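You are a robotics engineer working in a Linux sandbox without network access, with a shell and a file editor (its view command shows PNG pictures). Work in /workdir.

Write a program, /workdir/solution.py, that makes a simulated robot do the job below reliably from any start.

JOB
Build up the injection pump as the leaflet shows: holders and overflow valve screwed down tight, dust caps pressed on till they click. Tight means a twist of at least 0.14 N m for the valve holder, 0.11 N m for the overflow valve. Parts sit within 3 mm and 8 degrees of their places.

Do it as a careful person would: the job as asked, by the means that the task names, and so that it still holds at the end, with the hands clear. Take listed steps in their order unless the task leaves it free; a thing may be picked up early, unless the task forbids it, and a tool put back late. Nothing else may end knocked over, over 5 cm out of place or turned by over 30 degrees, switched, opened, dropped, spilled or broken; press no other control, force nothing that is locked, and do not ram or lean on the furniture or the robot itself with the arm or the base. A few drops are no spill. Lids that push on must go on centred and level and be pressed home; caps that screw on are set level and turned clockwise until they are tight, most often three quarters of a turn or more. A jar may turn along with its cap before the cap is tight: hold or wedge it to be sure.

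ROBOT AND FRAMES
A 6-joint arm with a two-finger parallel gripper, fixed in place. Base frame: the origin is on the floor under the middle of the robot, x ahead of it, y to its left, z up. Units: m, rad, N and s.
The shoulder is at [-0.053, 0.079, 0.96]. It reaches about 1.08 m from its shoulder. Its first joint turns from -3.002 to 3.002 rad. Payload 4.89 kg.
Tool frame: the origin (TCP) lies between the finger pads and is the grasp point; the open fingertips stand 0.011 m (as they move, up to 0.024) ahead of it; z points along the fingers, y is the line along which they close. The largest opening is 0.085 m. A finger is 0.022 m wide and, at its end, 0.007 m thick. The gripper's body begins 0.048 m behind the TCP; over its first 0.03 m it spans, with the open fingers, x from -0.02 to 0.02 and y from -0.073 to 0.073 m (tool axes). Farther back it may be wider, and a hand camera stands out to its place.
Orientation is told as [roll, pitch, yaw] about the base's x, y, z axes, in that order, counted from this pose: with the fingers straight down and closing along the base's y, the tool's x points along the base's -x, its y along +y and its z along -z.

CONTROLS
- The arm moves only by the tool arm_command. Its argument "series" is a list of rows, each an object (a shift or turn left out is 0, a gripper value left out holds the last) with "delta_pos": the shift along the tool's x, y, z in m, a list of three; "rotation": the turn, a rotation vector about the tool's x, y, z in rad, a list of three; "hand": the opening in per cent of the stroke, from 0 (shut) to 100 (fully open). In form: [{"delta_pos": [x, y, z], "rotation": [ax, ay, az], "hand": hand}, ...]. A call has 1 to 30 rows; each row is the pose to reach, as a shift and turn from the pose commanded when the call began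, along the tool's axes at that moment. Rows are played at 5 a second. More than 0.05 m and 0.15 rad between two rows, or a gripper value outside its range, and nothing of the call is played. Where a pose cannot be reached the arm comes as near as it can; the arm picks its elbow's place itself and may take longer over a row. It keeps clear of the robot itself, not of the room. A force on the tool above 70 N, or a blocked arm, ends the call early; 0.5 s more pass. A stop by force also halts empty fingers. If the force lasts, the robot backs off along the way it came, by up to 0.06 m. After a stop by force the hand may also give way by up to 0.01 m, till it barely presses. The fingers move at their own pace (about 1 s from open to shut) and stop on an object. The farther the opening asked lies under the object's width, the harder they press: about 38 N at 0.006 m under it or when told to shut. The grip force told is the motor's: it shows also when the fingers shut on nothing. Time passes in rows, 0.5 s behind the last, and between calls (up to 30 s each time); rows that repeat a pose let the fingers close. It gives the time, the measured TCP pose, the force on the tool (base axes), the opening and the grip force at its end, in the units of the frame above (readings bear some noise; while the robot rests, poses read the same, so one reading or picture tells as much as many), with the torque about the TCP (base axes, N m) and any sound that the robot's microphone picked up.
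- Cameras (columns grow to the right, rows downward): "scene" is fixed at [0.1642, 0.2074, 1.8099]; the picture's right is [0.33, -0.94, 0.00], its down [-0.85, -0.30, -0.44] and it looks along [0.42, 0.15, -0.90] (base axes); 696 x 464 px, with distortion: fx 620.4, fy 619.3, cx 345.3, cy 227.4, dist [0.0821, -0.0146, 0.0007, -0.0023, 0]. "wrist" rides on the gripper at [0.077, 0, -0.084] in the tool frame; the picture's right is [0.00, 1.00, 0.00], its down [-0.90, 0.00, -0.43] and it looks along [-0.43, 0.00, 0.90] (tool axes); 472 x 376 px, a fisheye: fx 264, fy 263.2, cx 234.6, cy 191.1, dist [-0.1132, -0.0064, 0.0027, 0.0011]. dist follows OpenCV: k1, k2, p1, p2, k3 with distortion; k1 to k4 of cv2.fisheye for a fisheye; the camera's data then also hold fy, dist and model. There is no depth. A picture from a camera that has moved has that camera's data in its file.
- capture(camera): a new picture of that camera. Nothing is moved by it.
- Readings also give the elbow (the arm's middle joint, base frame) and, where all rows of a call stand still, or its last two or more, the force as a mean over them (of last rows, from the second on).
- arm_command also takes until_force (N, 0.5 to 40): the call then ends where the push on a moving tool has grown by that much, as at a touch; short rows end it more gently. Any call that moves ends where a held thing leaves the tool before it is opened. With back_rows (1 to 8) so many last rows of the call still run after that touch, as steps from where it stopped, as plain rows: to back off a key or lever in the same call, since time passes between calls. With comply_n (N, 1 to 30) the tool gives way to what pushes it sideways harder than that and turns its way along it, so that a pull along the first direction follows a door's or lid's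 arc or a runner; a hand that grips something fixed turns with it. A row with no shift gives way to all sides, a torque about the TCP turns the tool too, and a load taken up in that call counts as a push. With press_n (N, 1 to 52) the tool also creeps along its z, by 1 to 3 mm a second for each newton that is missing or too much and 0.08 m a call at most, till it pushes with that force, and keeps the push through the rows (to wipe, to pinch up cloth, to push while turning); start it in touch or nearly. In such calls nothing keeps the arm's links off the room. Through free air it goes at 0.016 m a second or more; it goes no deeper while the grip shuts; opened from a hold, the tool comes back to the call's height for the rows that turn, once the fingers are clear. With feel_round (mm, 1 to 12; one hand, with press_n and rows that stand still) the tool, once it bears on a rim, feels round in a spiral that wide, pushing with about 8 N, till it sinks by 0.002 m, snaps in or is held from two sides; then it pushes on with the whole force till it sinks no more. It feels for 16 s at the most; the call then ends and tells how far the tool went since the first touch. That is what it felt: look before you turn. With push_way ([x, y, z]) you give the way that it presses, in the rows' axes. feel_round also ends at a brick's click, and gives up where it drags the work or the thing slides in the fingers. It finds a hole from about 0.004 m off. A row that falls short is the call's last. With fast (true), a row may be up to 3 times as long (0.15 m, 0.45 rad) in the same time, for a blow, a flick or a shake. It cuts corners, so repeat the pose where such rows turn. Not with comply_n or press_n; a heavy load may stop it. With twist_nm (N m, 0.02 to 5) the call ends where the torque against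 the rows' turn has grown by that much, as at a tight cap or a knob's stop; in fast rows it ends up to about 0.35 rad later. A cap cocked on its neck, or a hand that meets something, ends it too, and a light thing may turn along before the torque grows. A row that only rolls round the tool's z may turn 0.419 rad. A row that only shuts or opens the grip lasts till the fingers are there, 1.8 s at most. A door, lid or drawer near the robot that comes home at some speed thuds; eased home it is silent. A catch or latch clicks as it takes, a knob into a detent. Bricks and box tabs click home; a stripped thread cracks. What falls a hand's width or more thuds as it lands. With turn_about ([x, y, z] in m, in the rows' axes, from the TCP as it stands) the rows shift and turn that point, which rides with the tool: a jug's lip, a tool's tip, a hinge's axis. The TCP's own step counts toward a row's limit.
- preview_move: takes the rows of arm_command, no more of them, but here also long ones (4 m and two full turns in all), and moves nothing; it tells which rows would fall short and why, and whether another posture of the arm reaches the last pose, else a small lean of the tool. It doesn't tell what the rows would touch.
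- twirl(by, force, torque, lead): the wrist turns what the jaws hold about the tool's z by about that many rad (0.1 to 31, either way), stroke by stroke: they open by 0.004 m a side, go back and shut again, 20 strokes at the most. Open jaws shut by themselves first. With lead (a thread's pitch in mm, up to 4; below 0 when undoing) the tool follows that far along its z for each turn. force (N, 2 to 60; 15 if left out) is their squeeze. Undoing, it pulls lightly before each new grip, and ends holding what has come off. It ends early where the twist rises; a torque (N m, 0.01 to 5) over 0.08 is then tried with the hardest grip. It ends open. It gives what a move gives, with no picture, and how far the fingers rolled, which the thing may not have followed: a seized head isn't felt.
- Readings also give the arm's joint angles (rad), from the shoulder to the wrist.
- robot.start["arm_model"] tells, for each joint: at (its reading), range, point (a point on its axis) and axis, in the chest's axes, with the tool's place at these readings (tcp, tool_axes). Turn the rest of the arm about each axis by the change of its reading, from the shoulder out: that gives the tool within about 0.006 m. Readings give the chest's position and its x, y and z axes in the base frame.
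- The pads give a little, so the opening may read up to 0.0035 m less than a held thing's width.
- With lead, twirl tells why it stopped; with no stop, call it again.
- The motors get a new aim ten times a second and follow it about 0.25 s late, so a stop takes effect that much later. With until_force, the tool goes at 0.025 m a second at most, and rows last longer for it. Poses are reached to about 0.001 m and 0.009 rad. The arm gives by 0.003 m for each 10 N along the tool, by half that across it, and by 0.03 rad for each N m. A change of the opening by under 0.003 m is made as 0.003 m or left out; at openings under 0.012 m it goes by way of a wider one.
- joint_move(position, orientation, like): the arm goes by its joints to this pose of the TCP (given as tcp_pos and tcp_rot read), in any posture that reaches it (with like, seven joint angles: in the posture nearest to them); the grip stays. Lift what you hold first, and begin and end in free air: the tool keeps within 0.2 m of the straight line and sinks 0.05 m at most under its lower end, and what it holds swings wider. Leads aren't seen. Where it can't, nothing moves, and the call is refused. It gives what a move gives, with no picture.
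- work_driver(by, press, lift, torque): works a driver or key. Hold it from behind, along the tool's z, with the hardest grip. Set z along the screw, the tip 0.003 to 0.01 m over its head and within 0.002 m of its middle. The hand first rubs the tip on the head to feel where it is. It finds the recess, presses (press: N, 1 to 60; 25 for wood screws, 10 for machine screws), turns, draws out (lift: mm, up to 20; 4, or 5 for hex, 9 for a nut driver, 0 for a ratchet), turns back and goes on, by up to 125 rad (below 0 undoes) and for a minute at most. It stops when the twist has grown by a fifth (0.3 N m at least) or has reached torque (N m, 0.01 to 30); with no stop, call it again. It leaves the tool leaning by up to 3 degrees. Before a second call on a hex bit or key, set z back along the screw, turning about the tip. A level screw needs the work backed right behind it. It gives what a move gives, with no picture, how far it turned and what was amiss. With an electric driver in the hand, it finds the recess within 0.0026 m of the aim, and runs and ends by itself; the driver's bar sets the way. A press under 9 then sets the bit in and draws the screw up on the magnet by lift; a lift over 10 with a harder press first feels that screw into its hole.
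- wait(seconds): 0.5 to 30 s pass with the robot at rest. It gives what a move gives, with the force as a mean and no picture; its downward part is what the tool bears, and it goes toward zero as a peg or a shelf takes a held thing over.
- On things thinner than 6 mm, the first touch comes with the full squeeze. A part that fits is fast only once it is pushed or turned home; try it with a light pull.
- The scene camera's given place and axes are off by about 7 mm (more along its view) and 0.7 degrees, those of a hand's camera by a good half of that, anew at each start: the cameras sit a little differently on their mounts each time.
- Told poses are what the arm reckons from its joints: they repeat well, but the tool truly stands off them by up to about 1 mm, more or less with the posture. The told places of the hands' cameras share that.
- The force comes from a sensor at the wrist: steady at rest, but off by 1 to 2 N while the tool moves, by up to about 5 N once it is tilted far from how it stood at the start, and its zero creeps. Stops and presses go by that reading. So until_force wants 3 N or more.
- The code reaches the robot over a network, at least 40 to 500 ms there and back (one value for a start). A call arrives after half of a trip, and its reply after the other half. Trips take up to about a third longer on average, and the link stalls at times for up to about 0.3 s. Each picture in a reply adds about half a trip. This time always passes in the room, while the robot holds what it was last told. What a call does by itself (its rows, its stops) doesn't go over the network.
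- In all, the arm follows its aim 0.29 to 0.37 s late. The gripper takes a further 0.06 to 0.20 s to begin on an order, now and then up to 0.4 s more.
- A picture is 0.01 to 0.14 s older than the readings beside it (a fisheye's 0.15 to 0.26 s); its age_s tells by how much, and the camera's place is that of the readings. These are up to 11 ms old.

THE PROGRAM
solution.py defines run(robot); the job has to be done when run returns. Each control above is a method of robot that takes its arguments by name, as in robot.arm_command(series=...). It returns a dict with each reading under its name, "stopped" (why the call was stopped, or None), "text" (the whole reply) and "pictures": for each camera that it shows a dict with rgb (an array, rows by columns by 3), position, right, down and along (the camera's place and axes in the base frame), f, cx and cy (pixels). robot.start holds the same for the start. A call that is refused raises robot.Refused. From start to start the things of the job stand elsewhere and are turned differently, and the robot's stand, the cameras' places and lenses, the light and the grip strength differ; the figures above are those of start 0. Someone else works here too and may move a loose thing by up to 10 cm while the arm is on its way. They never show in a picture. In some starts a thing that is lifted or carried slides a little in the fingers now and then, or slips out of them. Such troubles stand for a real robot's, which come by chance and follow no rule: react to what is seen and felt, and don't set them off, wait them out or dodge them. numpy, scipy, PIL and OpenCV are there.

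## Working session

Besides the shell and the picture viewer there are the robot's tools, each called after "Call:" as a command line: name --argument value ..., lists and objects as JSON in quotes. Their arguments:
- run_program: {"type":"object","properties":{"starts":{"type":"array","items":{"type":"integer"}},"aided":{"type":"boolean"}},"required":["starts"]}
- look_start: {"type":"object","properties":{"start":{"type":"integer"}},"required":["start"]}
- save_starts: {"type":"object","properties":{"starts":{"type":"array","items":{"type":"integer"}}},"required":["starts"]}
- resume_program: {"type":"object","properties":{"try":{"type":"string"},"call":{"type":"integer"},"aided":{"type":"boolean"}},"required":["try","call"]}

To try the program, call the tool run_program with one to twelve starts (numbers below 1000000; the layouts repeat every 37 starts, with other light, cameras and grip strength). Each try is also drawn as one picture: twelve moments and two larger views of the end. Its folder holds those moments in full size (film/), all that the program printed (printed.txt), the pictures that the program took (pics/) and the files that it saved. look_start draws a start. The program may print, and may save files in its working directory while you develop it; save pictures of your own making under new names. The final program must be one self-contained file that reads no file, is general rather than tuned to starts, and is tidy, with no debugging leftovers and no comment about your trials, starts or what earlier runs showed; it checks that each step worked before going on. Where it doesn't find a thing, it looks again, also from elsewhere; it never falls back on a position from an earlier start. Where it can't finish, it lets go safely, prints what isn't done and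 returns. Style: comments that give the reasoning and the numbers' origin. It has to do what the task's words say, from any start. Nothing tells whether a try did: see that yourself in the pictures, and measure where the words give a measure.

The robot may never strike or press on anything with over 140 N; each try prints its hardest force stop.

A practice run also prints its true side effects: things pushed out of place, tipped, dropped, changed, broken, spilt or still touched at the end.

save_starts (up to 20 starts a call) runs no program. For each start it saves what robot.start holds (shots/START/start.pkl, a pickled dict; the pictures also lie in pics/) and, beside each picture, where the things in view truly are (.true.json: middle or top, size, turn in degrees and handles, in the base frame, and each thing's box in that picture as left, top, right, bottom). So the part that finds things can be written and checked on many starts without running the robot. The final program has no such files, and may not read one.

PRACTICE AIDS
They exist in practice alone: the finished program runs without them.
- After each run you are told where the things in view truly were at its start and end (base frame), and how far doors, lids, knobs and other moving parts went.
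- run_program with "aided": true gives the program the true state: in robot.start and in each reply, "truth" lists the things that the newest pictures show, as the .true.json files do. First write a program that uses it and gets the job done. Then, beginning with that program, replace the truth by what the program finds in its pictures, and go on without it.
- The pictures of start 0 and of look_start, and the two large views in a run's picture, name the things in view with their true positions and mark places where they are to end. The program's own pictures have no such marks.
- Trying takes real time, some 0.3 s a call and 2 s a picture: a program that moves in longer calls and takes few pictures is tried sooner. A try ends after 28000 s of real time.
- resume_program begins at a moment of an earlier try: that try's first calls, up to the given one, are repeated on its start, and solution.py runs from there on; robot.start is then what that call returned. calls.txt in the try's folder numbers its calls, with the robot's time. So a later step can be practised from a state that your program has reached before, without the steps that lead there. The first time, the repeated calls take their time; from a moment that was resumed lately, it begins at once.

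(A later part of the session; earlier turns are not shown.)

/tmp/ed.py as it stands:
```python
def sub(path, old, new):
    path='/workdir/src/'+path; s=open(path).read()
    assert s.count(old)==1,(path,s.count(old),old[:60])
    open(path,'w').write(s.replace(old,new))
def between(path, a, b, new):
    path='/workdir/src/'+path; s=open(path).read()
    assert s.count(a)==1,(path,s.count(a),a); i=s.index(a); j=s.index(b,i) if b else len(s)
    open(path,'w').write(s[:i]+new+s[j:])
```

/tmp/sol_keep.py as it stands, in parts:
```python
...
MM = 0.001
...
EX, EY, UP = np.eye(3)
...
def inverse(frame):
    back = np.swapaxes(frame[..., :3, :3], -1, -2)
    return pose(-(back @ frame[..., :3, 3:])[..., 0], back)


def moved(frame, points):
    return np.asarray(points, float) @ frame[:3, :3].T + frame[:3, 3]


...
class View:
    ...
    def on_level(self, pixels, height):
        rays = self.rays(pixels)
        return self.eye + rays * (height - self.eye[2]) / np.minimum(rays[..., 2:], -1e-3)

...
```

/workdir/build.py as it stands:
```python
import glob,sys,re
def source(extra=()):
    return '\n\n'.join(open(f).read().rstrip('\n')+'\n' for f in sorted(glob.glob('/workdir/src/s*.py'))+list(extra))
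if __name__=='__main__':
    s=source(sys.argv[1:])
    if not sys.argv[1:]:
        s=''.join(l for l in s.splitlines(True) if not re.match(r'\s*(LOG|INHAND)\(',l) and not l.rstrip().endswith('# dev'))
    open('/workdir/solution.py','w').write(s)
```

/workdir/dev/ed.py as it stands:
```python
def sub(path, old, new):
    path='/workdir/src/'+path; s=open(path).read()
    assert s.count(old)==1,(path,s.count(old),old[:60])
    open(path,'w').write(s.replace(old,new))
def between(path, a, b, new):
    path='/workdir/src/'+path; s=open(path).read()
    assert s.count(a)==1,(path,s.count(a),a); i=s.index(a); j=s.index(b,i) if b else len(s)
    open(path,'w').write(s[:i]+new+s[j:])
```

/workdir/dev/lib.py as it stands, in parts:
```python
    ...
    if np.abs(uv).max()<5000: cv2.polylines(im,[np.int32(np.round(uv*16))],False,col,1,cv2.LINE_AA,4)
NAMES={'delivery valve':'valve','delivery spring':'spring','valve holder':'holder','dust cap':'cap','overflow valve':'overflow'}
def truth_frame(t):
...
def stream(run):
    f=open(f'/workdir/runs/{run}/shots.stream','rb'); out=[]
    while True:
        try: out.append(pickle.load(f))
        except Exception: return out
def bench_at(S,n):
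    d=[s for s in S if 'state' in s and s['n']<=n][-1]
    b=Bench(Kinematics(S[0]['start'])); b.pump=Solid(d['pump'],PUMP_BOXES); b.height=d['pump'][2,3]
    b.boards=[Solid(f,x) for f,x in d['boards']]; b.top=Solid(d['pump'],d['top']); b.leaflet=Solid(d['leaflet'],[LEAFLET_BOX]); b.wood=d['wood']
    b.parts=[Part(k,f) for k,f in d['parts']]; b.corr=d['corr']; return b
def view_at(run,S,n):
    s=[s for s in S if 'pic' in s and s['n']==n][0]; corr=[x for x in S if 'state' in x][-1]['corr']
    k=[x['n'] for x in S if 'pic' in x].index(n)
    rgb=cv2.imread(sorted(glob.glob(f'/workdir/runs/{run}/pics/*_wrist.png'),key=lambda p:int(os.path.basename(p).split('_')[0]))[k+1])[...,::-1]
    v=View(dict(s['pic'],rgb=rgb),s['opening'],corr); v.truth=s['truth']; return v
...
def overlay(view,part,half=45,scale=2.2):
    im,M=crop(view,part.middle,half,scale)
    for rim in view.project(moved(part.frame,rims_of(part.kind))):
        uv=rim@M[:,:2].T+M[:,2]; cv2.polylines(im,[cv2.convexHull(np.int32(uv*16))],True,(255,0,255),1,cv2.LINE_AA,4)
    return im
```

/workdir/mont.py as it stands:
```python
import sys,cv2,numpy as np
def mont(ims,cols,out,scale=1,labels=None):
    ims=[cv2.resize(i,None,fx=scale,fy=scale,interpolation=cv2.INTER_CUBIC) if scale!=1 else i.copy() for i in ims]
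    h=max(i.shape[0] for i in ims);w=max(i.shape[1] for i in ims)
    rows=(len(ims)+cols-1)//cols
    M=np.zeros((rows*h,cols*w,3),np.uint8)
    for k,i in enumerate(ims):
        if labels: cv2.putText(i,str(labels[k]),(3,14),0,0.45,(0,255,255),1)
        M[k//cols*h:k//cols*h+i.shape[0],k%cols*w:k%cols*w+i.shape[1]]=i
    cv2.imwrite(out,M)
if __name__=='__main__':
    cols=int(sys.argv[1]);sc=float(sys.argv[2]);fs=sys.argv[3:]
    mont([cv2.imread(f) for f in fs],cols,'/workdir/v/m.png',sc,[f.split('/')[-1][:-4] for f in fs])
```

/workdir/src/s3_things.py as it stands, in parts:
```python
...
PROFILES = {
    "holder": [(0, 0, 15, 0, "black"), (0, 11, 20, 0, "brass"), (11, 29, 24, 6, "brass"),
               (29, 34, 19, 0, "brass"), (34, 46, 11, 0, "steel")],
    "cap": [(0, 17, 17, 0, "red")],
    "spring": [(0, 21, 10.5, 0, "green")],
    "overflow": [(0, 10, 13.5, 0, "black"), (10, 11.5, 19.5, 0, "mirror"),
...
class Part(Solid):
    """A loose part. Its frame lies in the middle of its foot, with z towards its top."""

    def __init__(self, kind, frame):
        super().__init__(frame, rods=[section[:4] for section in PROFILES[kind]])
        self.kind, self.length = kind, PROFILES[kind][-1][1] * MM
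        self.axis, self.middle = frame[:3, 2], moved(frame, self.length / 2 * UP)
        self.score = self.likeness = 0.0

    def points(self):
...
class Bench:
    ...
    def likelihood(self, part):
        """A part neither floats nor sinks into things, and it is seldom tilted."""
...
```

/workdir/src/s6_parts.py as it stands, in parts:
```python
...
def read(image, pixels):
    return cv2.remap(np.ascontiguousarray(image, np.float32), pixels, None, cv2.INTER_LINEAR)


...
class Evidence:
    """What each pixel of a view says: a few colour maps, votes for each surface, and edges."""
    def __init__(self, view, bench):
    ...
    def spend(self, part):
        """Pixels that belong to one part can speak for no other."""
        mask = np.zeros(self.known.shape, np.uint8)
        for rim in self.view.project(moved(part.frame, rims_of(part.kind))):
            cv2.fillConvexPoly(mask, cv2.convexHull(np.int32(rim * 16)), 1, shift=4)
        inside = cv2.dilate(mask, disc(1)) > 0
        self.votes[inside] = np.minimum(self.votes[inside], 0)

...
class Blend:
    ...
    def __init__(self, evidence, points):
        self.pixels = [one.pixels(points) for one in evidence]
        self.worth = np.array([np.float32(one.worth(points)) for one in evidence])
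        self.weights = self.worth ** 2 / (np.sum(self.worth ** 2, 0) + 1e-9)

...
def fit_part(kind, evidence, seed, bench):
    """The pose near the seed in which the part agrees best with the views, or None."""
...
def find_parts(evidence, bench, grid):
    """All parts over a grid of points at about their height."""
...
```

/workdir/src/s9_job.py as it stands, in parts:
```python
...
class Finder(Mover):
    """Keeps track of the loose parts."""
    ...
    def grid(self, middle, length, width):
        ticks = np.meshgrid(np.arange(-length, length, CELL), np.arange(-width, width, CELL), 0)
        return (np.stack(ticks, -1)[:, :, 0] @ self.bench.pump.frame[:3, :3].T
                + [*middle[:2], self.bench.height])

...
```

View /tmp/a.png

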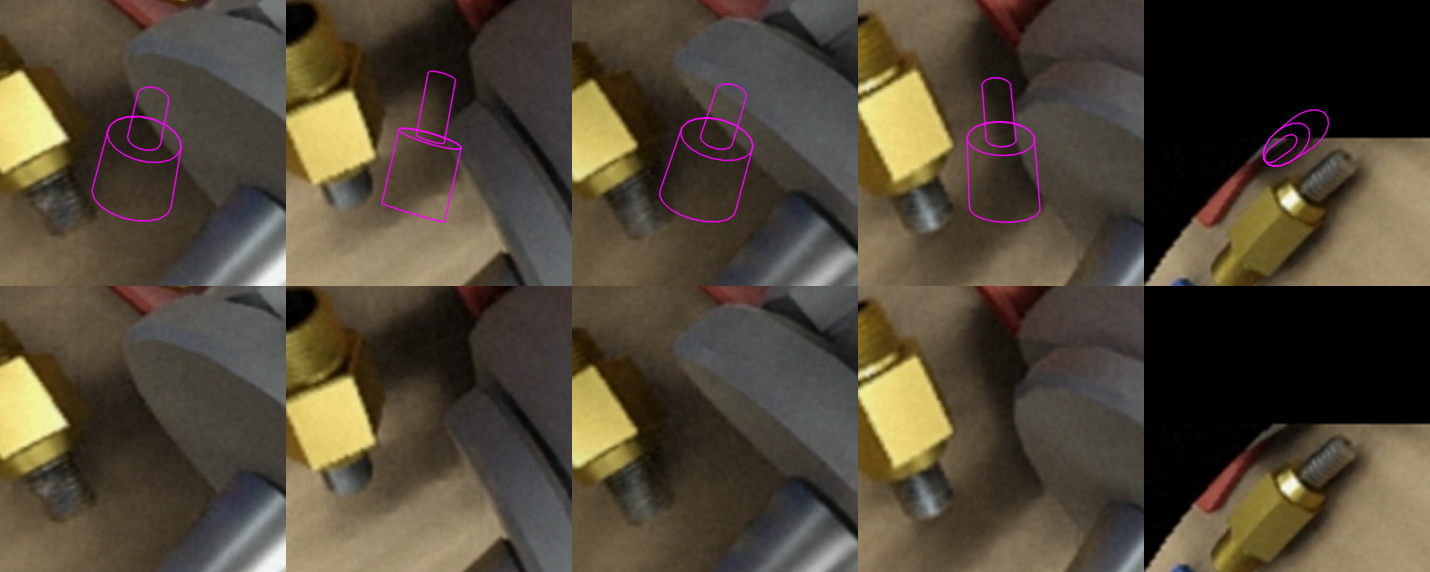

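```bash
cd /workdir && cat src/s6_parts.py
```

```text
# ---------------------------------------------------------------------------------------------
# Finding the loose things. Every pixel is given shares of a few shades; a part is found where
# the drawing of its model covers the shades that its surfaces have.
# ---------------------------------------------------------------------------------------------

# Mean and spread of log brightness, log red/green and log blue/green. They count from the
# bench's wood in the same picture, which takes out the exposure and the colour cast.
SHADES = {"wood":   (-0.2, 0.5, 0.02, 0.07, -0.02, 0.11),
          "shadow": (-1.3, 0.6, 0.12, 0.11, -0.18, 0.2),
          "blue":   (-0.7, 0.8, -1.0, 0.25, 1.5, 0.35),
          "pink":   (-0.9, 0.8, 1.1, 0.4, 0.3, 0.15),
          "red":    (-1.6, 0.9, 2.6, 0.5, 0.25, 0.3),
          "green":  (-1.4, 0.9, -1.7, 0.55, -0.6, 0.5),
          "yellow": (-1.1, 1.0, 0.25, 0.25, -1.5, 0.45),
          "glint":  (1.05, 0.3, -0.2, 0.13, -0.3, 0.45),
          "grey":   (-0.3, 1.1, -0.28, 0.09, 0.52, 0.14),
          "dark":   (-3.0, 0.7, -0.2, 0.2, 0.45, 0.35)}
# How much each shade speaks for or against a surface. Polished steel mirrors what it stands on,
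# and the bench shows through a spring.
#                       wood shadow blue  pink  red   green yellow glint grey  dark
SURFACES = {"red":    (-1.0, -1.0, -1.0, 1.0, 1.0, -1.0, -1.0, -1.0, -0.5, 0.3),
            "green":  (-0.5, -0.5, -0.5, -0.5, -0.5, 1.0, -0.5, -0.5, -0.5, 0.0),
            "brass":  (-1.0, -0.3, -1.0, -0.5, -1.0, -1.0, 1.0, 1.0, 0.1, 0.1),
            "steel":  (-1.0, -0.3, -0.7, -0.7, -1.0, -1.0, -0.3, 0.8, 1.0, 0.6),
            "black":  (-1.0, -0.3, -1.0, -0.7, -1.0, -1.0, -0.5, 0.3, 0.7, 1.0),
            "mirror": (-0.2, 0.4, -0.2, -0.2, -0.5, -0.5, -0.2, 0.8, 0.9, 0.6)}
# The surface by which parts are first noticed; the plain ones come last.
MARKS = {"brass": ["holder"], "red": ["cap"], "green": ["spring"], "steel": ["overflow", "valve"]}
CELL = 3 * MM            # of the grids on which the views are put together


def tones_of(view):
    red, green, blue = np.moveaxis(np.log(view.light + 0.004), -1, 0)
    return np.stack([(red + green + blue) / 3, red - green, blue - green], -1)


def wood_colour(views, pump):
    """The colour of the bench in front of the pump, most of which is bare."""
    strip = moved(pump.frame, box_points(-150, 150, -170, -80, 0, 0, 6))
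    found = []
    for view in views:
        pixels = view.project(strip)
        u, v = pixels[view.shows(pixels) & ~view.hidden(strip, [pump])].astype(int).T
        found.append(tones_of(view)[v, u, 1:])
    return np.median(np.vstack(found), 0)


def read(image, pixels):
    return cv2.remap(np.ascontiguousarray(image, np.float32), pixels, None, cv2.INTER_LINEAR)


def disc(radius):
    return cv2.getStructuringElement(cv2.MORPH_ELLIPSE, (2 * int(radius) + 1,) * 2)


class Evidence:
    """What each pixel of a view says: a few colour maps, votes for each surface, and edges."""

    def __init__(self, view, bench):
        self.view = view
        tones = tones_of(view)
        wooden = np.abs(tones[..., 1:] - bench.wood).max(-1) < 0.12
        tones -= np.median(tones[wooden], 0) if wooden.sum() > 500 else [-1.2, *bench.wood]
        table = np.array(list(SHADES.values()), np.float32)
        apart = np.square((tones[..., None, :] - table[:, ::2]) / table[:, 1::2]).sum(-1)
        shares = (1 + apart / 8) ** -5.5 / table[:, 1::2].prod(1)      # bells with wide skirts
        shares /= shares.sum(-1, keepdims=True) + 0.02
        shade = dict(zip(SHADES, np.moveaxis(shares, -1, 0)))
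        self.blue, self.bluish = np.float16(shade["blue"]), np.float16(tones[..., 2])

        pixels = np.stack(np.meshgrid(*map(np.arange, view.rgb.shape[1::-1])), -1)
        rays = view.rays(pixels)

        def reach(solid, skin=1.5 * MM):
            return solid.reach(view.eye, rays, skin) if solid else np.full(wooden.shape, np.inf)

        plate, brass, steel = (reach(Solid(bench.pump.frame, boxes))
                               for boxes in ([FOOT_PLATE], PUMP_BRASS, PUMP_STEEL))
        seen = view.shows(pixels) & np.isinf(reach(hand_solid(view.tool, view.opening)))
        self.known = seen & np.isinf(np.minimum(brass, steel))
        # Down to this height a ray is not stopped by the hand or the pump.
        self.lowest = np.where(seen, view.eye[2] + np.minimum(steel, 2) * np.minimum(rays[..., 2], 0),
                               9).astype(np.float32)
        if bench.top:
            seen &= reach(bench.leaflet, 8 * MM) >= steel
            self.known &= seen & np.isfinite(reach(bench.top, -2 * MM))

        self.votes = np.float16(shares @ np.array(list(SURFACES.values())).T)
        self.votes[..., 0] -= 1.3 * shade["pink"] * np.isfinite(plate)
        self.votes *= self.known[..., None]
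        # Against the pump or the floor only the three strong colours tell.
        for index, name in enumerate(("red", "green", "yellow")):
            self.votes[..., index] += shade[name] * (seen & ~self.known & np.isinf(brass))

        # Edges across and down the picture, scaled so that any clear edge peaks near 1.
        soft = cv2.GaussianBlur(view.light, (0, 0), 0.7)
        slopes = np.abs(np.gradient(soft, axis=(1, 0))).sum(-1)
        scale = cv2.dilate(np.hypot(*slopes), disc(2)) + 0.06 * soft.sum(-1) + 0.005
        self.edges = np.float16((slopes / scale - 0.2) * self.known)

    def spend(self, part):
        """Pixels that belong to one part can speak for no other."""
        mask = np.zeros(self.known.shape, np.uint8)
        for rim in self.view.project(moved(part.frame, rims_of(part.kind))):
            cv2.fillConvexPoly(mask, cv2.convexHull(np.int32(rim * 16)), 1, shift=4)
        inside = cv2.dilate(mask, disc(1)) > 0
        self.votes[inside] = np.minimum(self.votes[inside], 0)

    def pixels(self, points):
        return np.float32(self.view.project(points)).reshape(-1, points.shape[-2], 2)

    def at(self, image, points):
        return read(image, self.pixels(points)).reshape(points.shape[:-1])

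    def worth(self, points):
        """How well the view shows the points: near and steep views count most."""
        way, pixels = self.view.eye - points, self.pixels(points)
        lowest = cv2.remap(self.lowest, pixels, None, cv2.INTER_NEAREST, borderValue=9)
        clear = lowest.reshape(way.shape[:-1]) < points[..., 2] + 12 * MM
        return clear * (0.2 * np.maximum(way[..., 2], 0) / np.sum(way ** 2, -1)) ** 2


class Blend:
    """Averages images of several views at a set of points."""

    def __init__(self, evidence, points):
        self.pixels = [one.pixels(points) for one in evidence]
        self.worth = np.array([np.float32(one.worth(points)) for one in evidence])
        self.weights = self.worth ** 2 / (np.sum(self.worth ** 2, 0) + 1e-9)

    def of(self, images):
        return sum(weight * read(image, pixels).reshape(weight.shape)
                   for weight, image, pixels in zip(self.weights, images, self.pixels))


class Patch:
    """The votes and edges of one view round a place, on a grid of the given cell size."""

    def __init__(self, evidence, kind, place, radius, cell):
        self.view, self.kind, self.size = evidence.view, kind, 2 * int(radius / cell) + 1
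        self.zoom = np.linalg.norm(place - self.view.eye) / self.view.focal[0] / cell
        self.shift = self.size // 2 - self.zoom * self.view.project(place)

        def cut(image, offset=(0, 0)):
            warp = np.c_[np.eye(2) * self.zoom, self.shift - offset]
            return cv2.warpAffine(np.float32(image), warp, (self.size,) * 2, flags=cv2.INTER_CUBIC)

        self.known = cut(evidence.known)
        self.votes = np.array([cut(evidence.votes[..., list(SURFACES).index(section[4])])
                               for section in PROFILES[kind]])
        # An edge under the drawing's outline counts like a strip of 2 mm with the right shade.
        self.edges = [cut(image, offset) * 2 * MM / cell
                      for image, offset in zip(evidence.edges, np.eye(2) / 2)]

    def project(self, points):
        return self.view.project(points) * self.zoom + self.shift

    def draw(self, frame):
        """The part's sections by number, the far ones painted first; and their outlines."""
        rims = np.int32(self.project(moved(frame, rims_of(self.kind))) * 16)
        eye = (self.view.eye - frame[:3, 3]) @ frame[:3, 2] / MM
        near = [abs((z0 + z1) / 2 - eye) for z0, z1, *_ in PROFILES[self.kind]]
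        drawing = np.zeros((self.size + 1,) * 2, np.uint8)
        for index in np.argsort(near)[::-1]:
            cv2.fillConvexPoly(drawing, cv2.convexHull(rims[index]), int(index) + 1, shift=4)
        inner = drawing[:-1, :-1]
        return inner.copy(), (inner != drawing[:-1, 1:], inner != drawing[1:, :-1])

    def score(self, frame):
        drawing, outlines = self.draw(frame)
        covered = np.flatnonzero(drawing)
        return (self.votes.reshape(len(self.votes), -1)[drawing.flat[covered] - 1, covered].sum()
                + sum(edges[outline].sum() for edges, outline in zip(self.edges, outlines)))

    def scores(self, part, shifts):
        """The scores of the part at many small shifts at once."""
        drawing, outlines = self.draw(part.frame)
        masks = [*(drawing == number + 1 for number in range(len(self.votes))), *outlines]
        left, top, width, height = cv2.boundingRect(np.uint8(drawing))
        corner = np.maximum([left - 1, top - 1], 0)
        box = np.s_[corner[1]:top + height + 1, corner[0]:left + width + 1]
        table = sum(cv2.matchTemplate(image, np.float32(mask[box]), cv2.TM_CCORR)
                    for image, mask in zip([*self.votes, *self.edges], masks))
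        return sample(table, self.project(part.middle + shifts) - self.project(part.middle) + corner)


def resting(kind, place, axes):
    """The frame of a part whose middle is over the place and whose lowest point is level with it."""
    half = PROFILES[kind][-1][1] * MM / 2
    lowest = (rims_of(kind) @ axes[2]).min()
    return pose([*(place[:2] - half * axes[:2, 2]), place[2] - lowest], axes)


def is_hexagon(kind):
    return any(section[3] for section in PROFILES[kind])


def likely_turns(kind, propped):
    """How a part can rest: on its foot, on its head, on its side, or propped on an edge."""
    spins = turn(np.arange(0, 60, 15 if is_hexagon(kind) else 60)[:, None] * DEG * UP)
    round_about = turn(np.arange(0, 360, 18)[:, None] * DEG * UP)
    lying = [axes @ turn(tilt * DEG * EY) for axes in round_about
             for tilt in ((90, 66, 114) if propped else (90,))]
    if len(PROFILES[kind]) == 1:                 # both ends look alike
        return [*spins, *lying[:len(lying) // 2]]
    return [*spins, *lying, *(spins @ turn(np.pi * EX) if is_hexagon(kind) else [])]


def fit_part(kind, evidence, seed, bench):
    """The pose near the seed in which the part agrees best with the views, or None."""
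    half = PROFILES[kind][-1][1] * MM / 2
    patches = [Patch(one, kind, seed, half + 24 * MM, 1.1 * MM) for one in evidence]
    levels = bench.levels_near(seed, half + 15 * MM)
    ticks = np.arange(-15, 15.1, 1.2) * MM
    places = np.stack(np.meshgrid(seed[0] + ticks, seed[1] + ticks, levels), -1).reshape(-1, 3)
    guesses = []
    for axes in likely_turns(kind, propped=len(levels) > 1):
        part = Part(kind, pose(seed - half * axes[:, 2], axes))
        shifts = places + (Part(kind, resting(kind, np.zeros(3), axes)).middle - seed)
        scores = sum(patch.scores(part, shifts) for patch in patches).reshape(-1, len(levels))
        for level, best in enumerate(scores.argmax(0)):
            place = places[best * len(levels) + level]
            guess = Part(kind, resting(kind, place, axes))
            guesses.append((scores[best, level] * bench.likelihood(guess), place, axes))
    guesses.sort(key=lambda guess: -guess[0])
    # Refine the best guess, and close runners-up that point quite another way.
    cell = min(np.linalg.norm(one.view.eye - seed) for one in evidence) / 500
    tried, fits = [], []
    for score, place, axes in guesses:
        if (score > 0.8 * guesses[0][0] > 0 and len(tried) < 3
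                and all(axes[:, 2] @ axis < 0.7 for axis in tried)):
            tried.append(axes[:, 2])
            fits += polish(kind, evidence, place, axes, cell)
    return max(fits, key=lambda fit: fit.score * bench.likelihood(fit), default=None)


def polish(kind, evidence, place, axes, cell):
    """Refine a resting pose, first at its tilt and then freely; gives both."""
    first = Part(kind, resting(kind, place, axes))
    patches = [Patch(one, kind, first.middle, first.length / 2 + 14 * MM, cell) for one in evidence]
    area = sum(np.count_nonzero(patch.draw(first.frame)[0]) for patch in patches)

    def frame_at(x):
        return resting(kind, place + x[:3], turn(x[3] * UP) @ axes @ turn(x[4:]))

    def score(x):
        frame = frame_at(x)
        # The second term: heights are known to a millimetre or two.
        return sum(patch.score(frame) for patch in patches) - area * (x[2] / (12 * MM)) ** 2

    spin = 0.1 * (is_hexagon(kind) or abs(axes[2, 2]) < 0.9)
    level = climb(score, np.zeros(7), [MM, MM, MM, spin, 0, 0, 0], 3)
    free = climb(score, level[0], [MM, MM, MM, 0, 0.12, 0.12, 0.15 * is_hexagon(kind)], 3)
    fits = []
    for x, value in (level, free):
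        part = Part(kind, frame_at(x))
        known = np.concatenate([patch.known[patch.draw(part.frame)[0] > 0] for patch in patches])
        part.score = value * cell ** 2
        part.likeness = value / max(known.sum(), 0.6 * len(known), 1)
        fits.append(part)
    return fits


def squared(part, bench):
    """A part that stands nearly upright on a top stands exactly upright, and exactly on it."""
    frame = part.frame
    if part.axis[2] < 0 and len(PROFILES[part.kind]) == 1:
        frame = turned_over(part).frame
    levels = np.array(bench.levels_near(part.middle, 8 * MM))
    level = levels[np.abs(levels - part.points()[:, 2].min()).argmin()]
    if abs(frame[2, 2]) > 0.985 and abs(level - part.points()[:, 2].min()) < 3 * MM:
        axis = np.sign(frame[2, 2]) * UP
        across = unit(frame[:3, 0] * [1, 1, 0])
        frame = resting(part.kind, [*part.middle[:2], level],
                        np.column_stack([across, np.cross(axis, across), axis]))
    return Part(part.kind, frame)


def turned_over(part):
    return Part(part.kind, part.frame @ pose(part.length * UP, turn(np.pi * EX)))


def find_parts(evidence, bench, grid):
    """All parts over a grid of points at about their height."""
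    blend = Blend(evidence, grid)
    searched = (blend.worth.max(0) > 0.08) & (bench.top.distance(grid * [1, 1, 0]
                                                                 + bench.height * UP) < CELL)
    parts = []
    for mark, kinds in MARKS.items():
        left = searched.copy()
        for _ in range(40):
            votes = [np.maximum(one.votes[..., list(SURFACES).index(mark)], 0) for one in evidence]
            strength = cv2.GaussianBlur(blend.of(votes), (0, 0), 4 * MM / CELL) * left
            if strength.max() < 0.2:
                break
            spot = np.unravel_index(strength.argmax(), strength.shape)
            worth = blend.worth[:, spot[0], spot[1]]
            best = [evidence[i] for i in np.argsort(-worth)[:3] if worth[i] > 0.2 * worth.max()]
            fits = [fit_part(kind, best, grid[spot], bench) for kind in kinds]
            fits = [fit for fit in fits if fit and fit.likeness > 0.35
                    and all(other.distance(fit.middle) > 2 * MM for other in parts + bench.parts)]
            if fits:
                parts.append(squared(max(fits, key=lambda fit: fit.score), bench))
                for one in evidence:
                    one.spend(parts[-1])
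            left &= np.linalg.norm(grid - grid[spot], axis=-1) > (6 if fits else 14) * MM
    return parts


def has_moved(part, evidence):
    """Whether a view that shows the part's place fails to show the part there."""
    patch = Patch(evidence, part.kind, part.middle, part.length / 2 + 18 * MM, 0.5 * MM)
    known = patch.known[patch.draw(part.frame)[0] > 0]
    ticks = np.arange(-8, 8.1, 0.5) * MM
    shifts = np.stack(np.meshgrid(ticks, ticks, 0), -1).reshape(-1, 3)
    scores = patch.scores(part, shifts) / max(known.sum(), 1)
    here = scores[np.linalg.norm(shifts, axis=1) < 2.2 * MM].max()
    LOG('has_moved', part.kind, 'known %.2f here %.2f max %.2f' % (known.mean(), here, scores.max()), shifts[scores.argmax()] * 1000)
    return known.mean() > 0.4 and here < max(0.2, 0.9 * scores.max())


def hollowness(cap, views):
    """How much darker than its rim the middle of a cap's top end is, as a logarithm; None if no
    view faces that end. A closed end is lit evenly."""
    end = moved(cap.frame, cap.length * UP)
    ring = heading(np.arange(24) * np.pi / 12) @ cap.frame[:3, :3].T
    rim, middle = end + 7.2 * MM * ring, end + 2.5 * MM * ring
    steps = []
    for view in views:
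        if unit(view.eye - end) @ cap.axis > 0.55 and not view.hidden(rim, []).any():
            red = np.log(view.light[..., 0] + 0.004)
            steps.append(np.median(sample(red, view.project(rim)))
                         - np.median(sample(red, view.project(middle))))
    return max(steps, default=None)


def fit_board(boxes, evidence, frame, steps):
    """Move a board's outline onto the border of the blue; gives it and the share that agrees."""
    _, length, _, width, _, height = np.array(boxes[0]) * MM
    share = np.linspace(-0.9, 0.9, 16)[:, None]
    sides = [(EX * length, EY * width), (EY * width, EX * length)]
    rim = np.vstack([sign * out + share * along for out, along in sides for sign in (1, -1)])
    outward = np.repeat([EX, -EX, EY, -EY], len(share), 0)
    worth = np.array([one.worth(moved(frame, rim + height * UP)) ** 2 for one in evidence])
    weights = worth / (worth.sum(0) + 0.01)

    def frame_at(x):
        return frame @ pose([x[0], x[1], 0], turn(x[2] * UP))

    def contrast(x):
        board, total = frame_at(x), 0
        for one, weight in zip(evidence, weights):
            if weight.max() > 0.03:
                # Where the camera sees a side of the board, the blue ends at its foot.
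                facing = np.sum((moved(inverse(board), one.view.eye) - rim) * outward, 1) > 0
                border = rim + ~facing[:, None] * height * UP
                blue = one.at(one.blue, moved(board, border + aside * outward))
                total += weight @ (blue[:3] - blue[3:]).mean(0)
        return total / (weights.sum() + 1e-9)

    aside = np.array([-1, -2.5, -6, 1, 2.5, 6])[:, None, None] * MM
    x, agreement = climb(contrast, np.zeros(3), steps)
    return Solid(frame_at(x), boxes), agreement


def find_boards(evidence, bench, grid):
    """Boards are blue patches of the right size; their rings tell which way round they lie."""
    blue = Blend(evidence, grid + 10 * MM * UP).of([one.blue for one in evidence])
    patches = cv2.morphologyEx(np.uint8(blue > 0.5), cv2.MORPH_OPEN, disc(3))
    boards = []
    for outline in cv2.findContours(patches, cv2.RETR_EXTERNAL, cv2.CHAIN_APPROX_NONE)[0]:
        points = np.float32(grid[outline[:, 0, 1], outline[:, 0, 0], :2])
        middle, size, angle = cv2.minAreaRect(points)
        if not 0.015 < np.prod(size) < 0.05:
            continue
        frame = pose([*middle, bench.height], turn((angle + 90 * (size[1] > size[0])) * DEG * UP))
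        board, agreement = max((fit_board(boxes, evidence, frame, [4 * MM, 4 * MM, 0.03])
                                for boxes in BOARDS), key=lambda fit: fit[1])
        rings = np.vstack([box_points(*box.ravel() / MM, 2) for box in board.boxes[1:]])
        ways = [board.frame, board.frame @ pose(rotation=turn(np.pi * UP))]
        edges = [one.edges.sum(0) * (one.blue > 0.5) for one in evidence]
        board.frame = max(ways, key=lambda way: Blend(evidence, moved(way, rings)).of(edges).mean())
        if agreement > 0.4:
            boards.append(board)
    return boards


def find_top_and_leaflet(evidence, bench, grid):
    """The bench's top and the leaflet's foot: floor and paper are bluer than the wood."""
    blend = Blend(evidence, grid)
    seen = blend.worth.max(0) > 0.02
    bluish = cv2.medianBlur(np.float32(blend.of([one.bluish for one in evidence])), 3)
    wood = cv2.morphologyEx(np.uint8(seen & (bluish < 0.13)), cv2.MORPH_OPEN, disc(2))
    outline = max(cv2.findContours(wood, cv2.RETR_EXTERNAL, cv2.CHAIN_APPROX_NONE)[0],
                  key=cv2.contourArea)
    # The pump is bolted on square with the bench. The back edge is beyond the arm's reach.
    x, y, _ = moved(inverse(bench.pump.frame), grid[outline[:, 0, 1], outline[:, 0, 0]]).T / MM
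    left, right, front = np.percentile(x, 3), np.percentile(x, 97), np.percentile(y, 8)
    top = Solid(bench.pump.frame, [(left, right, front, 380, -5, 0)])

    # The paper begins at a straight line of its width; the bench shows before it and beside it.
    paper = np.float32(np.clip((bluish - 0.25) / 0.15, -1, 1) * seen * (bluish < 0.8))
    half = LEAFLET_WIDTH / 2
    probes = [(box_points(8 - half, half - 8, 5, 17, 0, 0, 12), 1),
              (box_points(-half, half, -17, -5, 0, 0, 12), -1),
              *[(box_points(*sorted((side * (half + 10), side * (half + 46))), 4, 16, 0, 0, 12), -3)
                for side in (1, -1)]]
    points = np.vstack([points for points, _ in probes])
    signs = np.concatenate([np.full(len(points), sign) for points, sign in probes])
    corner = moved(inverse(bench.pump.frame), grid[0, 0])

    def contrast(x):
        cells = (points @ turn(x[2] * UP).T + [x[0], x[1], 0] - corner) / CELL
        return signs @ read(paper, np.float32(cells[None, :, :2]))[0] / np.abs(signs).sum()

    tries = itertools.product(np.arange(-0.3, 0.31, 0.04), np.arange(0.08, 0.3, 0.012),
                              np.arange(-36, 37, 4) * DEG)
    x, agreement = climb(contrast, max(tries, key=contrast), [0.02, 0.006, 0.03])
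    frame = bench.pump.frame @ pose([x[0], x[1], 0], turn(x[2] * UP) @ turn(-LEAFLET_LEAN * EX))
    return top, Solid(frame, [LEAFLET_BOX]) if agreement > 0.3 else bench.leaflet
```

```bash
cd /workdir && export OMP_NUM_THREADS=1 OPENBLAS_NUM_THREADS=1 && cat > dev/t29.py <<'E'
# phantoms: compare each recorded state with the truth of the latest picture
exec(open('/workdir/dev/lib.py').read())
import collections
for run in sys.argv[1:]:
    S=stream(run); truth=None; seen=set(); out=[]
    for s in S:
        if s.get('truth'): truth=s['truth']
        if 'state' in s and truth:
            for k,f in s['parts']:
                p=Part(k,f)
                T=[t for t in truth if NAMES.get(t['name'])==k]
                d=min([np.linalg.norm(p.middle-t['centre']) for t in T],default=9)
                key=(k,tuple(p.middle.round(3)))
                if key not in seen:
                    seen.add(key)
                    if d>0.012: out.append(f"{s['n']}:{k[0]} {p.middle.round(3)} d={d*1000:.0f}")
    print(run,len(seen),out)
E
python3 dev/t29.py $(ls runs | grep -E "^011|^009")
```

```text
009_start0 57 ['40:o [ 0.503 -0.09   0.749] d=9000', '562:o [ 0.503 -0.091  0.749] d=9000', '582:o [0.705 0.045 0.759] d=9000', '620:o [0.739 0.234 0.867] d=9000']
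009_start19 105 ['40:o [ 0.505 -0.02   0.749] d=9000', '40:v [ 0.935 -0.001  0.747] d=382', '40:v [ 1.022 -0.03   0.746] d=425', '173:v [0.933 0.003 0.747] d=251', '173:v [ 0.965 -0.     0.747] d=274', '178:v [0.934 0.002 0.747] d=253', '182:o [0.937 0.007 0.75 ] d=9000', '182:v [ 0.98  -0.004  0.747] d=287', '182:v [ 1.018 -0.009  0.747] d=318', '182:v [ 1.06  -0.015  0.747] d=354', '182:v [ 1.087 -0.013  0.747] d=375', '189:v [ 0.945 -0.002  0.747] d=262', '189:v [ 0.981 -0.008  0.748] d=290', '195:o [ 0.974 -0.004  0.756] d=9000', '195:v [ 1.013 -0.012  0.747] d=316', '202:v [ 1.088 -0.014  0.746] d=377', '208:v [0.935 0.002 0.747] d=253', '208:v [ 1.085 -0.013  0.747] d=374', '208:o [ 1.182 -0.037  0.749] d=9000', '208:v [ 1.159 -0.195  0.747] d=538', '208:v [ 0.968 -0.001  0.747] d=277', '208:o [ 1.168 -0.124  0.749] d=9000', '215:v [ 1.089 -0.016  0.746] d=379', '222:o [ 1.147 -0.251  0.75 ] d=9000', '222:v [ 1.152 -0.221  0.747] d=551', '222:v [ 1.16  -0.158  0.747] d=515', '222:v [ 1.158 -0.187  0.747] d=532', '228:o [ 1.142 -0.269  0.749] d=9000', '228:v [ 1.157 -0.191  0.748] d=534', '228:v [ 1.155 -0.245  0.747] d=570', '235:v [ 1.146 -0.263  0.746] d=578', '235:v [ 1.151 -0.243  0.747] d=566', '241:o [ 1.138 -0.303  0.75 ] d=9000', '241:v [ 1.149 -0.225  0.747] d=552', '241:v [ 1.152 -0.276  0.747] d=591', '709:o [ 0.506 -0.02   0.749] d=9000', '729:o [0.564 0.175 0.759] d=9000', '767:o [0.76  0.07  0.867] d=9000']
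009_start24 50 ['40:o [0.72  0.067 0.749] d=9000', '529:o [0.72  0.068 0.749] d=9000']
009_start8 58 ['40:o [ 0.652 -0.084  0.75 ] d=9000', '561:o [ 0.652 -0.084  0.749] d=9000', '581:o [ 0.713 -0.102  0.759] d=9000', '619:o [0.722 0.108 0.867] d=9000']
011_start0 60 ['40:o [ 0.503 -0.09   0.75 ] d=9000', '487:o [ 0.502 -0.09   0.75 ] d=9000', '507:o [0.61  0.227 0.749] d=9000', '527:o [0.591 0.307 0.759] d=9000', '556:o [0.739 0.234 0.866] d=9000']
011_start11 57 ['44:o [0.468 0.137 0.751] d=9000', '494:o [0.467 0.138 0.751] d=9000', '514:o [0.544 0.297 0.759] d=9000', '540:o [0.678 0.266 0.866] d=9000']
011_start13 56 ['40:s [0.716 0.556 0.75 ] d=249', '40:s [0.486 0.74  0.75 ] d=273', '259:s [0.734 0.379 0.864] d=49', '314:s [0.75  0.284 0.864] d=48']
011_start2 57 ['38:o [ 0.63  -0.772  0.748] d=9000', '185:v [ 0.712 -0.167  0.747] d=144', '335:v [ 0.691 -0.494  0.757] d=135', '341:v [ 0.702 -0.497  0.758] d=134', '444:v [ 0.698 -0.495  0.75 ] d=139', '512:o [ 0.63  -0.771  0.749] d=9000', '532:o [ 0.615 -0.347  0.758] d=9000', '559:o [ 0.726 -0.456  0.865] d=9000']
011_start24 65 ['40:o [0.72  0.067 0.749] d=9000', '496:o [0.72  0.068 0.749] d=9000', '516:o [0.667 0.126 0.759] d=9000', '542:o [ 0.808 -0.005  0.866] d=9000', '816:v [ 0.783 -0.041  0.753] d=136', '1184:v [ 0.803 -0.046  0.747] d=139', '1371:v [ 0.826 -0.041  0.752] d=131']
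011_start4 64 ['41:s [1.046 0.385 0.751] d=194', '252:s [0.941 0.177 0.865] d=48', '465:v [ 0.9   -0.006  0.747] d=139', '531:v [0.887 0.001 0.747] d=138', '564:v [ 0.9   -0.003  0.748] d=138', '596:v [ 0.931 -0.004  0.756] d=131', '596:v [0.876 0.008 0.755] d=131', '698:v [0.895 0.001 0.749] d=135']
011_start5 64 ['43:o [0.723 0.343 0.75 ] d=9000', '380:o [0.722 0.343 0.75 ] d=9000', '380:v [0.802 0.37  0.748] d=139', '380:v [0.77  0.367 0.759] d=132', '444:o [0.723 0.344 0.75 ] d=9000', '444:v [0.796 0.37  0.748] d=139', '477:o [0.722 0.343 0.749] d=9000', '477:v [0.828 0.385 0.748] d=136', '509:o [0.723 0.344 0.749] d=9000', '545:o [0.722 0.344 0.75 ] d=9000']
011_start9 62 ['39:o [0.6   0.229 0.749] d=9000', '469:o [0.599 0.229 0.749] d=9000', '602:o [0.599 0.23  0.749] d=9000', '622:o [0.693 0.292 0.759] d=9000', '651:o [0.845 0.252 0.866] d=9000']
```

```bash
cd /workdir && export OMP_NUM_THREADS=1 OPENBLAS_NUM_THREADS=1 && cat > dev/t30.py <<'E'
exec(open('/workdir/dev/lib.py').read())
cases=[('011_start2',335,[0.691,-0.494,0.757]),('011_start2',341,[0.702,-0.497,0.758]),('011_start2',444,[0.698,-0.495,0.75]),('011_start2',185,[0.712,-0.167,0.747]),
('011_start24',816,[0.783,-0.041,0.753]),('011_start4',465,[0.9,-0.006,0.747]),('011_start4',596,[0.931,-0.004,0.756]),('011_start5',380,[0.802,0.37,0.748]),('011_start5',380,[0.77,0.367,0.759]),('011_start5',477,[0.828,0.385,0.748]),('011_start5',477,[0.722,0.343,0.75])]
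rows=[]
for run,n,place in cases:
    S=stream(run); b=bench_at(S,n); N=[s['n'] for s in S if 'pic' in s and s['n']<=n][-2:]
    V=[view_at(run,S,m) for m in N]; E=[Evidence(v,b) for v in V]
    for one in E:
        for p in b.parts:
            if np.linalg.norm(p.middle-place)>0.004 and not (p.kind=='valve' and p.middle[2]<0.8): one.spend(p)
    seed=np.array([*place[:2],b.height+0.014])
    F=[fit_part(k,E,seed,b) for k in ('valve','overflow')]
    print(run,n,[(f.kind,round(f.likeness,2),round(f.score*1e6),round(b.likelihood(f),2)) for f in F if f], moved(inverse(b.pump.frame),place).round(3))
    rows.append(np.vstack([overlay(v,F[0],45,1.4) for v in V]))
cv2.imwrite('/tmp/a.png',np.hstack(rows))
print({t['name'] for s in S if s.get('truth') for t in s['truth']})
E
python3 dev/t30.py
```

```text
011_start2 335 [('valve', np.float64(0.48), 313, 0.96), ('overflow', np.float64(0.32), 241, np.float64(0.91))] [ 0.159 -0.036  0.018]
011_start2 341 [('valve', np.float64(0.41), 230, np.float64(0.91)), ('overflow', np.float64(0.22), 157, np.float64(0.82))] [ 0.162 -0.025  0.019]
011_start2 444 [('valve', np.float64(0.46), 302, 0.96), ('overflow', np.float64(0.36), 265, np.float64(0.83))] [ 0.16  -0.029  0.011]
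011_start2 185 [('valve', np.float64(0.4), 221, 0.96), ('overflow', np.float64(0.17), 124, np.float64(0.76))] [-0.168 -0.012  0.008]
011_start24 816 [] [ 0.163 -0.015  0.013]Traceback (most recent call last):
  File "/workdir/dev/t30.py", line 14, in <module>
    rows.append(np.vstack([overlay(v,F[0],45,1.4) for v in V]))
                           ~~~~~~~^^^^^^^^^^^^^^^
  File "<string>", line 49, in overlay
AttributeError: 'NoneType' object has no attribute 'middle'
```

View /tmp/a.png

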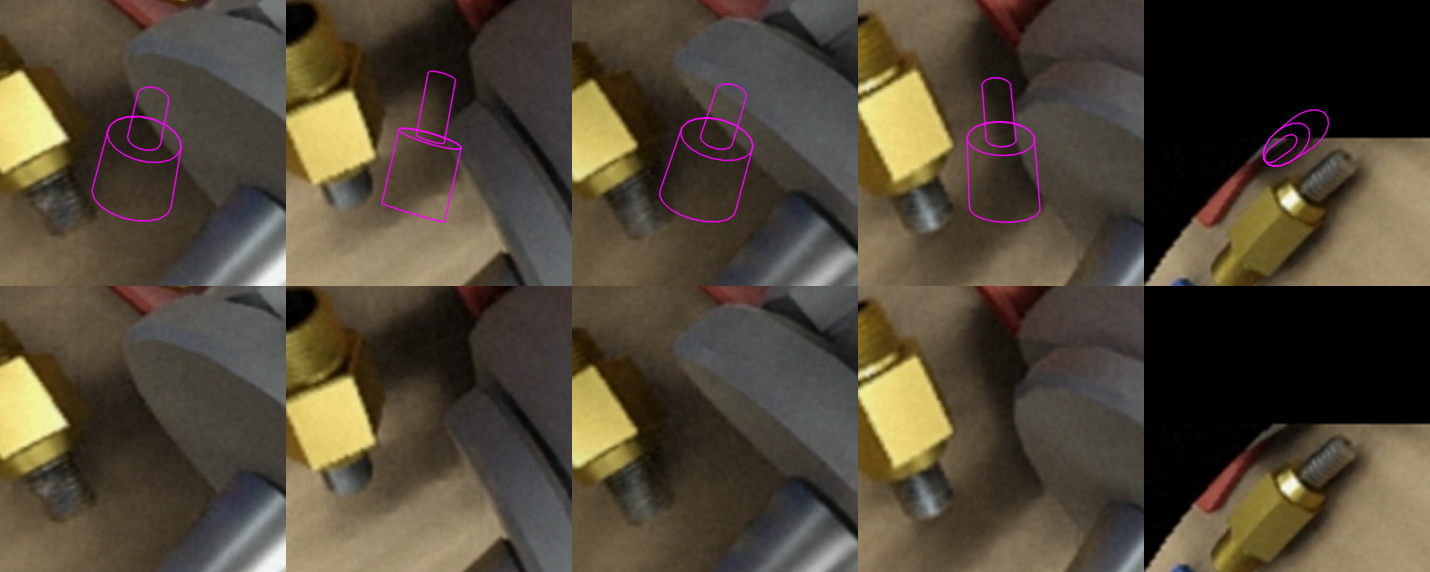

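```bash
cd /workdir && export OMP_NUM_THREADS=1 OPENBLAS_NUM_THREADS=1 && python3 - <<'E'
exec(open('dev/ed.py').read())
sub('s3_things.py','''    def __init__(self, kind, frame):
        super().__init__(frame, rods=[section[:4] for section in PROFILES[kind]])
        self.kind, self.length = kind, PROFILES[kind][-1][1] * MM
        self.axis, self.middle = frame[:3, 2], moved(frame, self.length / 2 * UP)
        self.score = self.likeness = 0.0
''','''    def __init__(self, kind, frame, likeness=1.0):
        super().__init__(frame, rods=[section[:4] for section in PROFILES[kind]])
        self.kind, self.length = kind, PROFILES[kind][-1][1] * MM
        self.axis, self.middle = frame[:3, 2], moved(frame, self.length / 2 * UP)
        self.score, self.likeness = 0.0, likeness    # its pixels' votes: their sum and their mean
''')
sub('s6_parts.py','''                        np.column_stack([across, np.cross(axis, across), axis]))
    return Part(part.kind, frame)''','''                        np.column_stack([across, np.cross(axis, across), axis]))
    return Part(part.kind, frame, part.likeness)''')
NAMES=0
E
sed -i "s/'overflow valve':'overflow'}/'overflow valve':'overflow','overflow valve (banjo bolt)':'overflow'}/" dev/lib.py
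cat > dev/t31.py <<'E'
exec(open('/workdir/dev/lib.py').read())
import collections
A=collections.defaultdict(list)
for run in sys.argv[1:]:
    S=stream(run); st=[s for s in S if 'state' in s]; P=[s['n'] for s in S if 'pic' in s]
    for s in st[0:9:2]:
        b=bench_at(S,s['n']); first=s is st[0]
        N=[n for n in P if n<=s['n']][-(10 if first else 2):]
        V=[view_at(run,S,m) for m in N]; E=[Evidence(v,b) for v in V]; truth=V[-1].truth
        f=Finder.__new__(Finder); f.bench=b; f.mounted={}
        b.parts=[p for p in b.parts if p.middle[2]>0.83]
        mid=b.pump.frame[:3,3] if first else V[-1].on_level(V[-1].centre-[0,40],b.height)
        for p in find_parts(E,b,f.grid(mid,*((0.72,0.36) if first else (0.09,0.09)))+14*MM*UP):
            d=min([np.linalg.norm(p.middle-t['centre']) for v in V for t in v.truth or []],default=9)
            A[p.kind,'far' if first else 'near',d<0.012].append(round(float(p.likeness),2))
print({t['name'] for t in truth})
for k in sorted(A): print(k,sorted(A[k]))
E
(python3 dev/t31.py 011_start0 011_start2 011_start4 011_start9 > /tmp/o1 2>&1 & python3 dev/t31.py 011_start5 011_start11 011_start13 011_start24 > /tmp/o2 2>&1; wait); cat /tmp/o1 /tmp/o2
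```

```text
{'dust cap', 'valve holder', 'delivery spring', 'delivery valve'}
('cap', 'far', np.True_) [0.92, 0.92, 0.92, 1.02, 1.06, 1.08, 1.1, 1.11, 1.12, 1.12, 1.13, 1.13, 1.13, 1.15, 1.15, 1.17]
('cap', 'near', np.True_) [0.97, 1.13, 1.14, 1.15, 1.16, 1.16, 1.16, 1.17, 1.17, 1.17, 1.18, 1.18]
('holder', 'far', np.True_) [0.51, 0.56, 0.62, 0.69, 0.69, 0.7, 0.71, 0.72, 0.73, 0.74, 0.75, 0.75, 0.75, 0.75, 0.76, 0.79]
('holder', 'near', np.True_) [0.62, 0.8, 0.81, 0.81, 0.82, 0.92, 0.92]
('overflow', 'far', np.False_) [0.57, 0.62, 0.66]
('overflow', 'far', np.True_) [0.55]
('spring', 'far', np.True_) [0.97, 0.97, 0.98, 1.0, 1.02, 1.04, 1.06, 1.07, 1.08, 1.09, 1.1, 1.1, 1.12, 1.13, 1.13, 1.13]
('spring', 'near', np.True_) [0.96, 0.96, 1.01, 1.03, 1.04, 1.08, 1.08, 1.08, 1.08, 1.09, 1.12, 1.12, 1.12, 1.14, 1.15, 1.17, 1.19, 1.2, 1.2, 1.21]
('valve', 'far', np.True_) [0.61, 0.7, 0.71, 0.75, 0.77, 0.78, 0.78, 0.79, 0.8, 0.8, 0.81, 0.82, 0.83, 0.84, 0.85, 0.86]
('valve', 'near', np.True_) [0.65, 0.79, 0.82, 0.85, 0.87, 0.88, 0.89, 0.89, 0.9, 0.9, 0.91, 0.92]
{'dust cap', 'delivery valve', 'delivery spring', 'valve holder'}
('cap', 'far', np.True_) [0.87, 0.87, 1.08, 1.08, 1.1, 1.11, 1.11, 1.12, 1.13, 1.13, 1.13, 1.13, 1.13, 1.14, 1.15, 1.17]
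('cap', 'near', np.True_) [1.13, 1.15, 1.16, 1.17, 1.18]
('holder', 'far', np.True_) [0.46, 0.48, 0.53, 0.58, 0.64, 0.66, 0.69, 0.69, 0.72, 0.73, 0.73, 0.73, 0.74, 0.77, 0.78, 0.82]
('holder', 'near', np.True_) [0.85, 0.9, 0.91, 0.91]
('overflow', 'far', np.False_) [0.57, 0.58, 0.62]
('overflow', 'far', np.True_) [0.68]
('overflow', 'near', np.False_) [0.77]
('spring', 'far', np.True_) [0.81, 0.98, 1.0, 1.06, 1.06, 1.07, 1.09, 1.09, 1.09, 1.09, 1.1, 1.1, 1.12, 1.12, 1.13, 1.14]
('spring', 'near', np.True_) [1.04, 1.05, 1.06, 1.08, 1.09, 1.09, 1.11, 1.11, 1.11, 1.13, 1.14, 1.16, 1.18, 1.2]
('valve', 'far', np.True_) [0.6, 0.64, 0.68, 0.69, 0.75, 0.76, 0.77, 0.77, 0.77, 0.78, 0.78, 0.79, 0.79, 0.82, 0.83, 0.88]
('valve', 'near', np.False_) [0.39, 0.43, 0.45]
('valve', 'near', np.True_) [0.76, 0.77, 0.83, 0.83, 0.88, 0.89, 0.9, 0.91, 0.94, 0.95, 0.98, 0.99]
```

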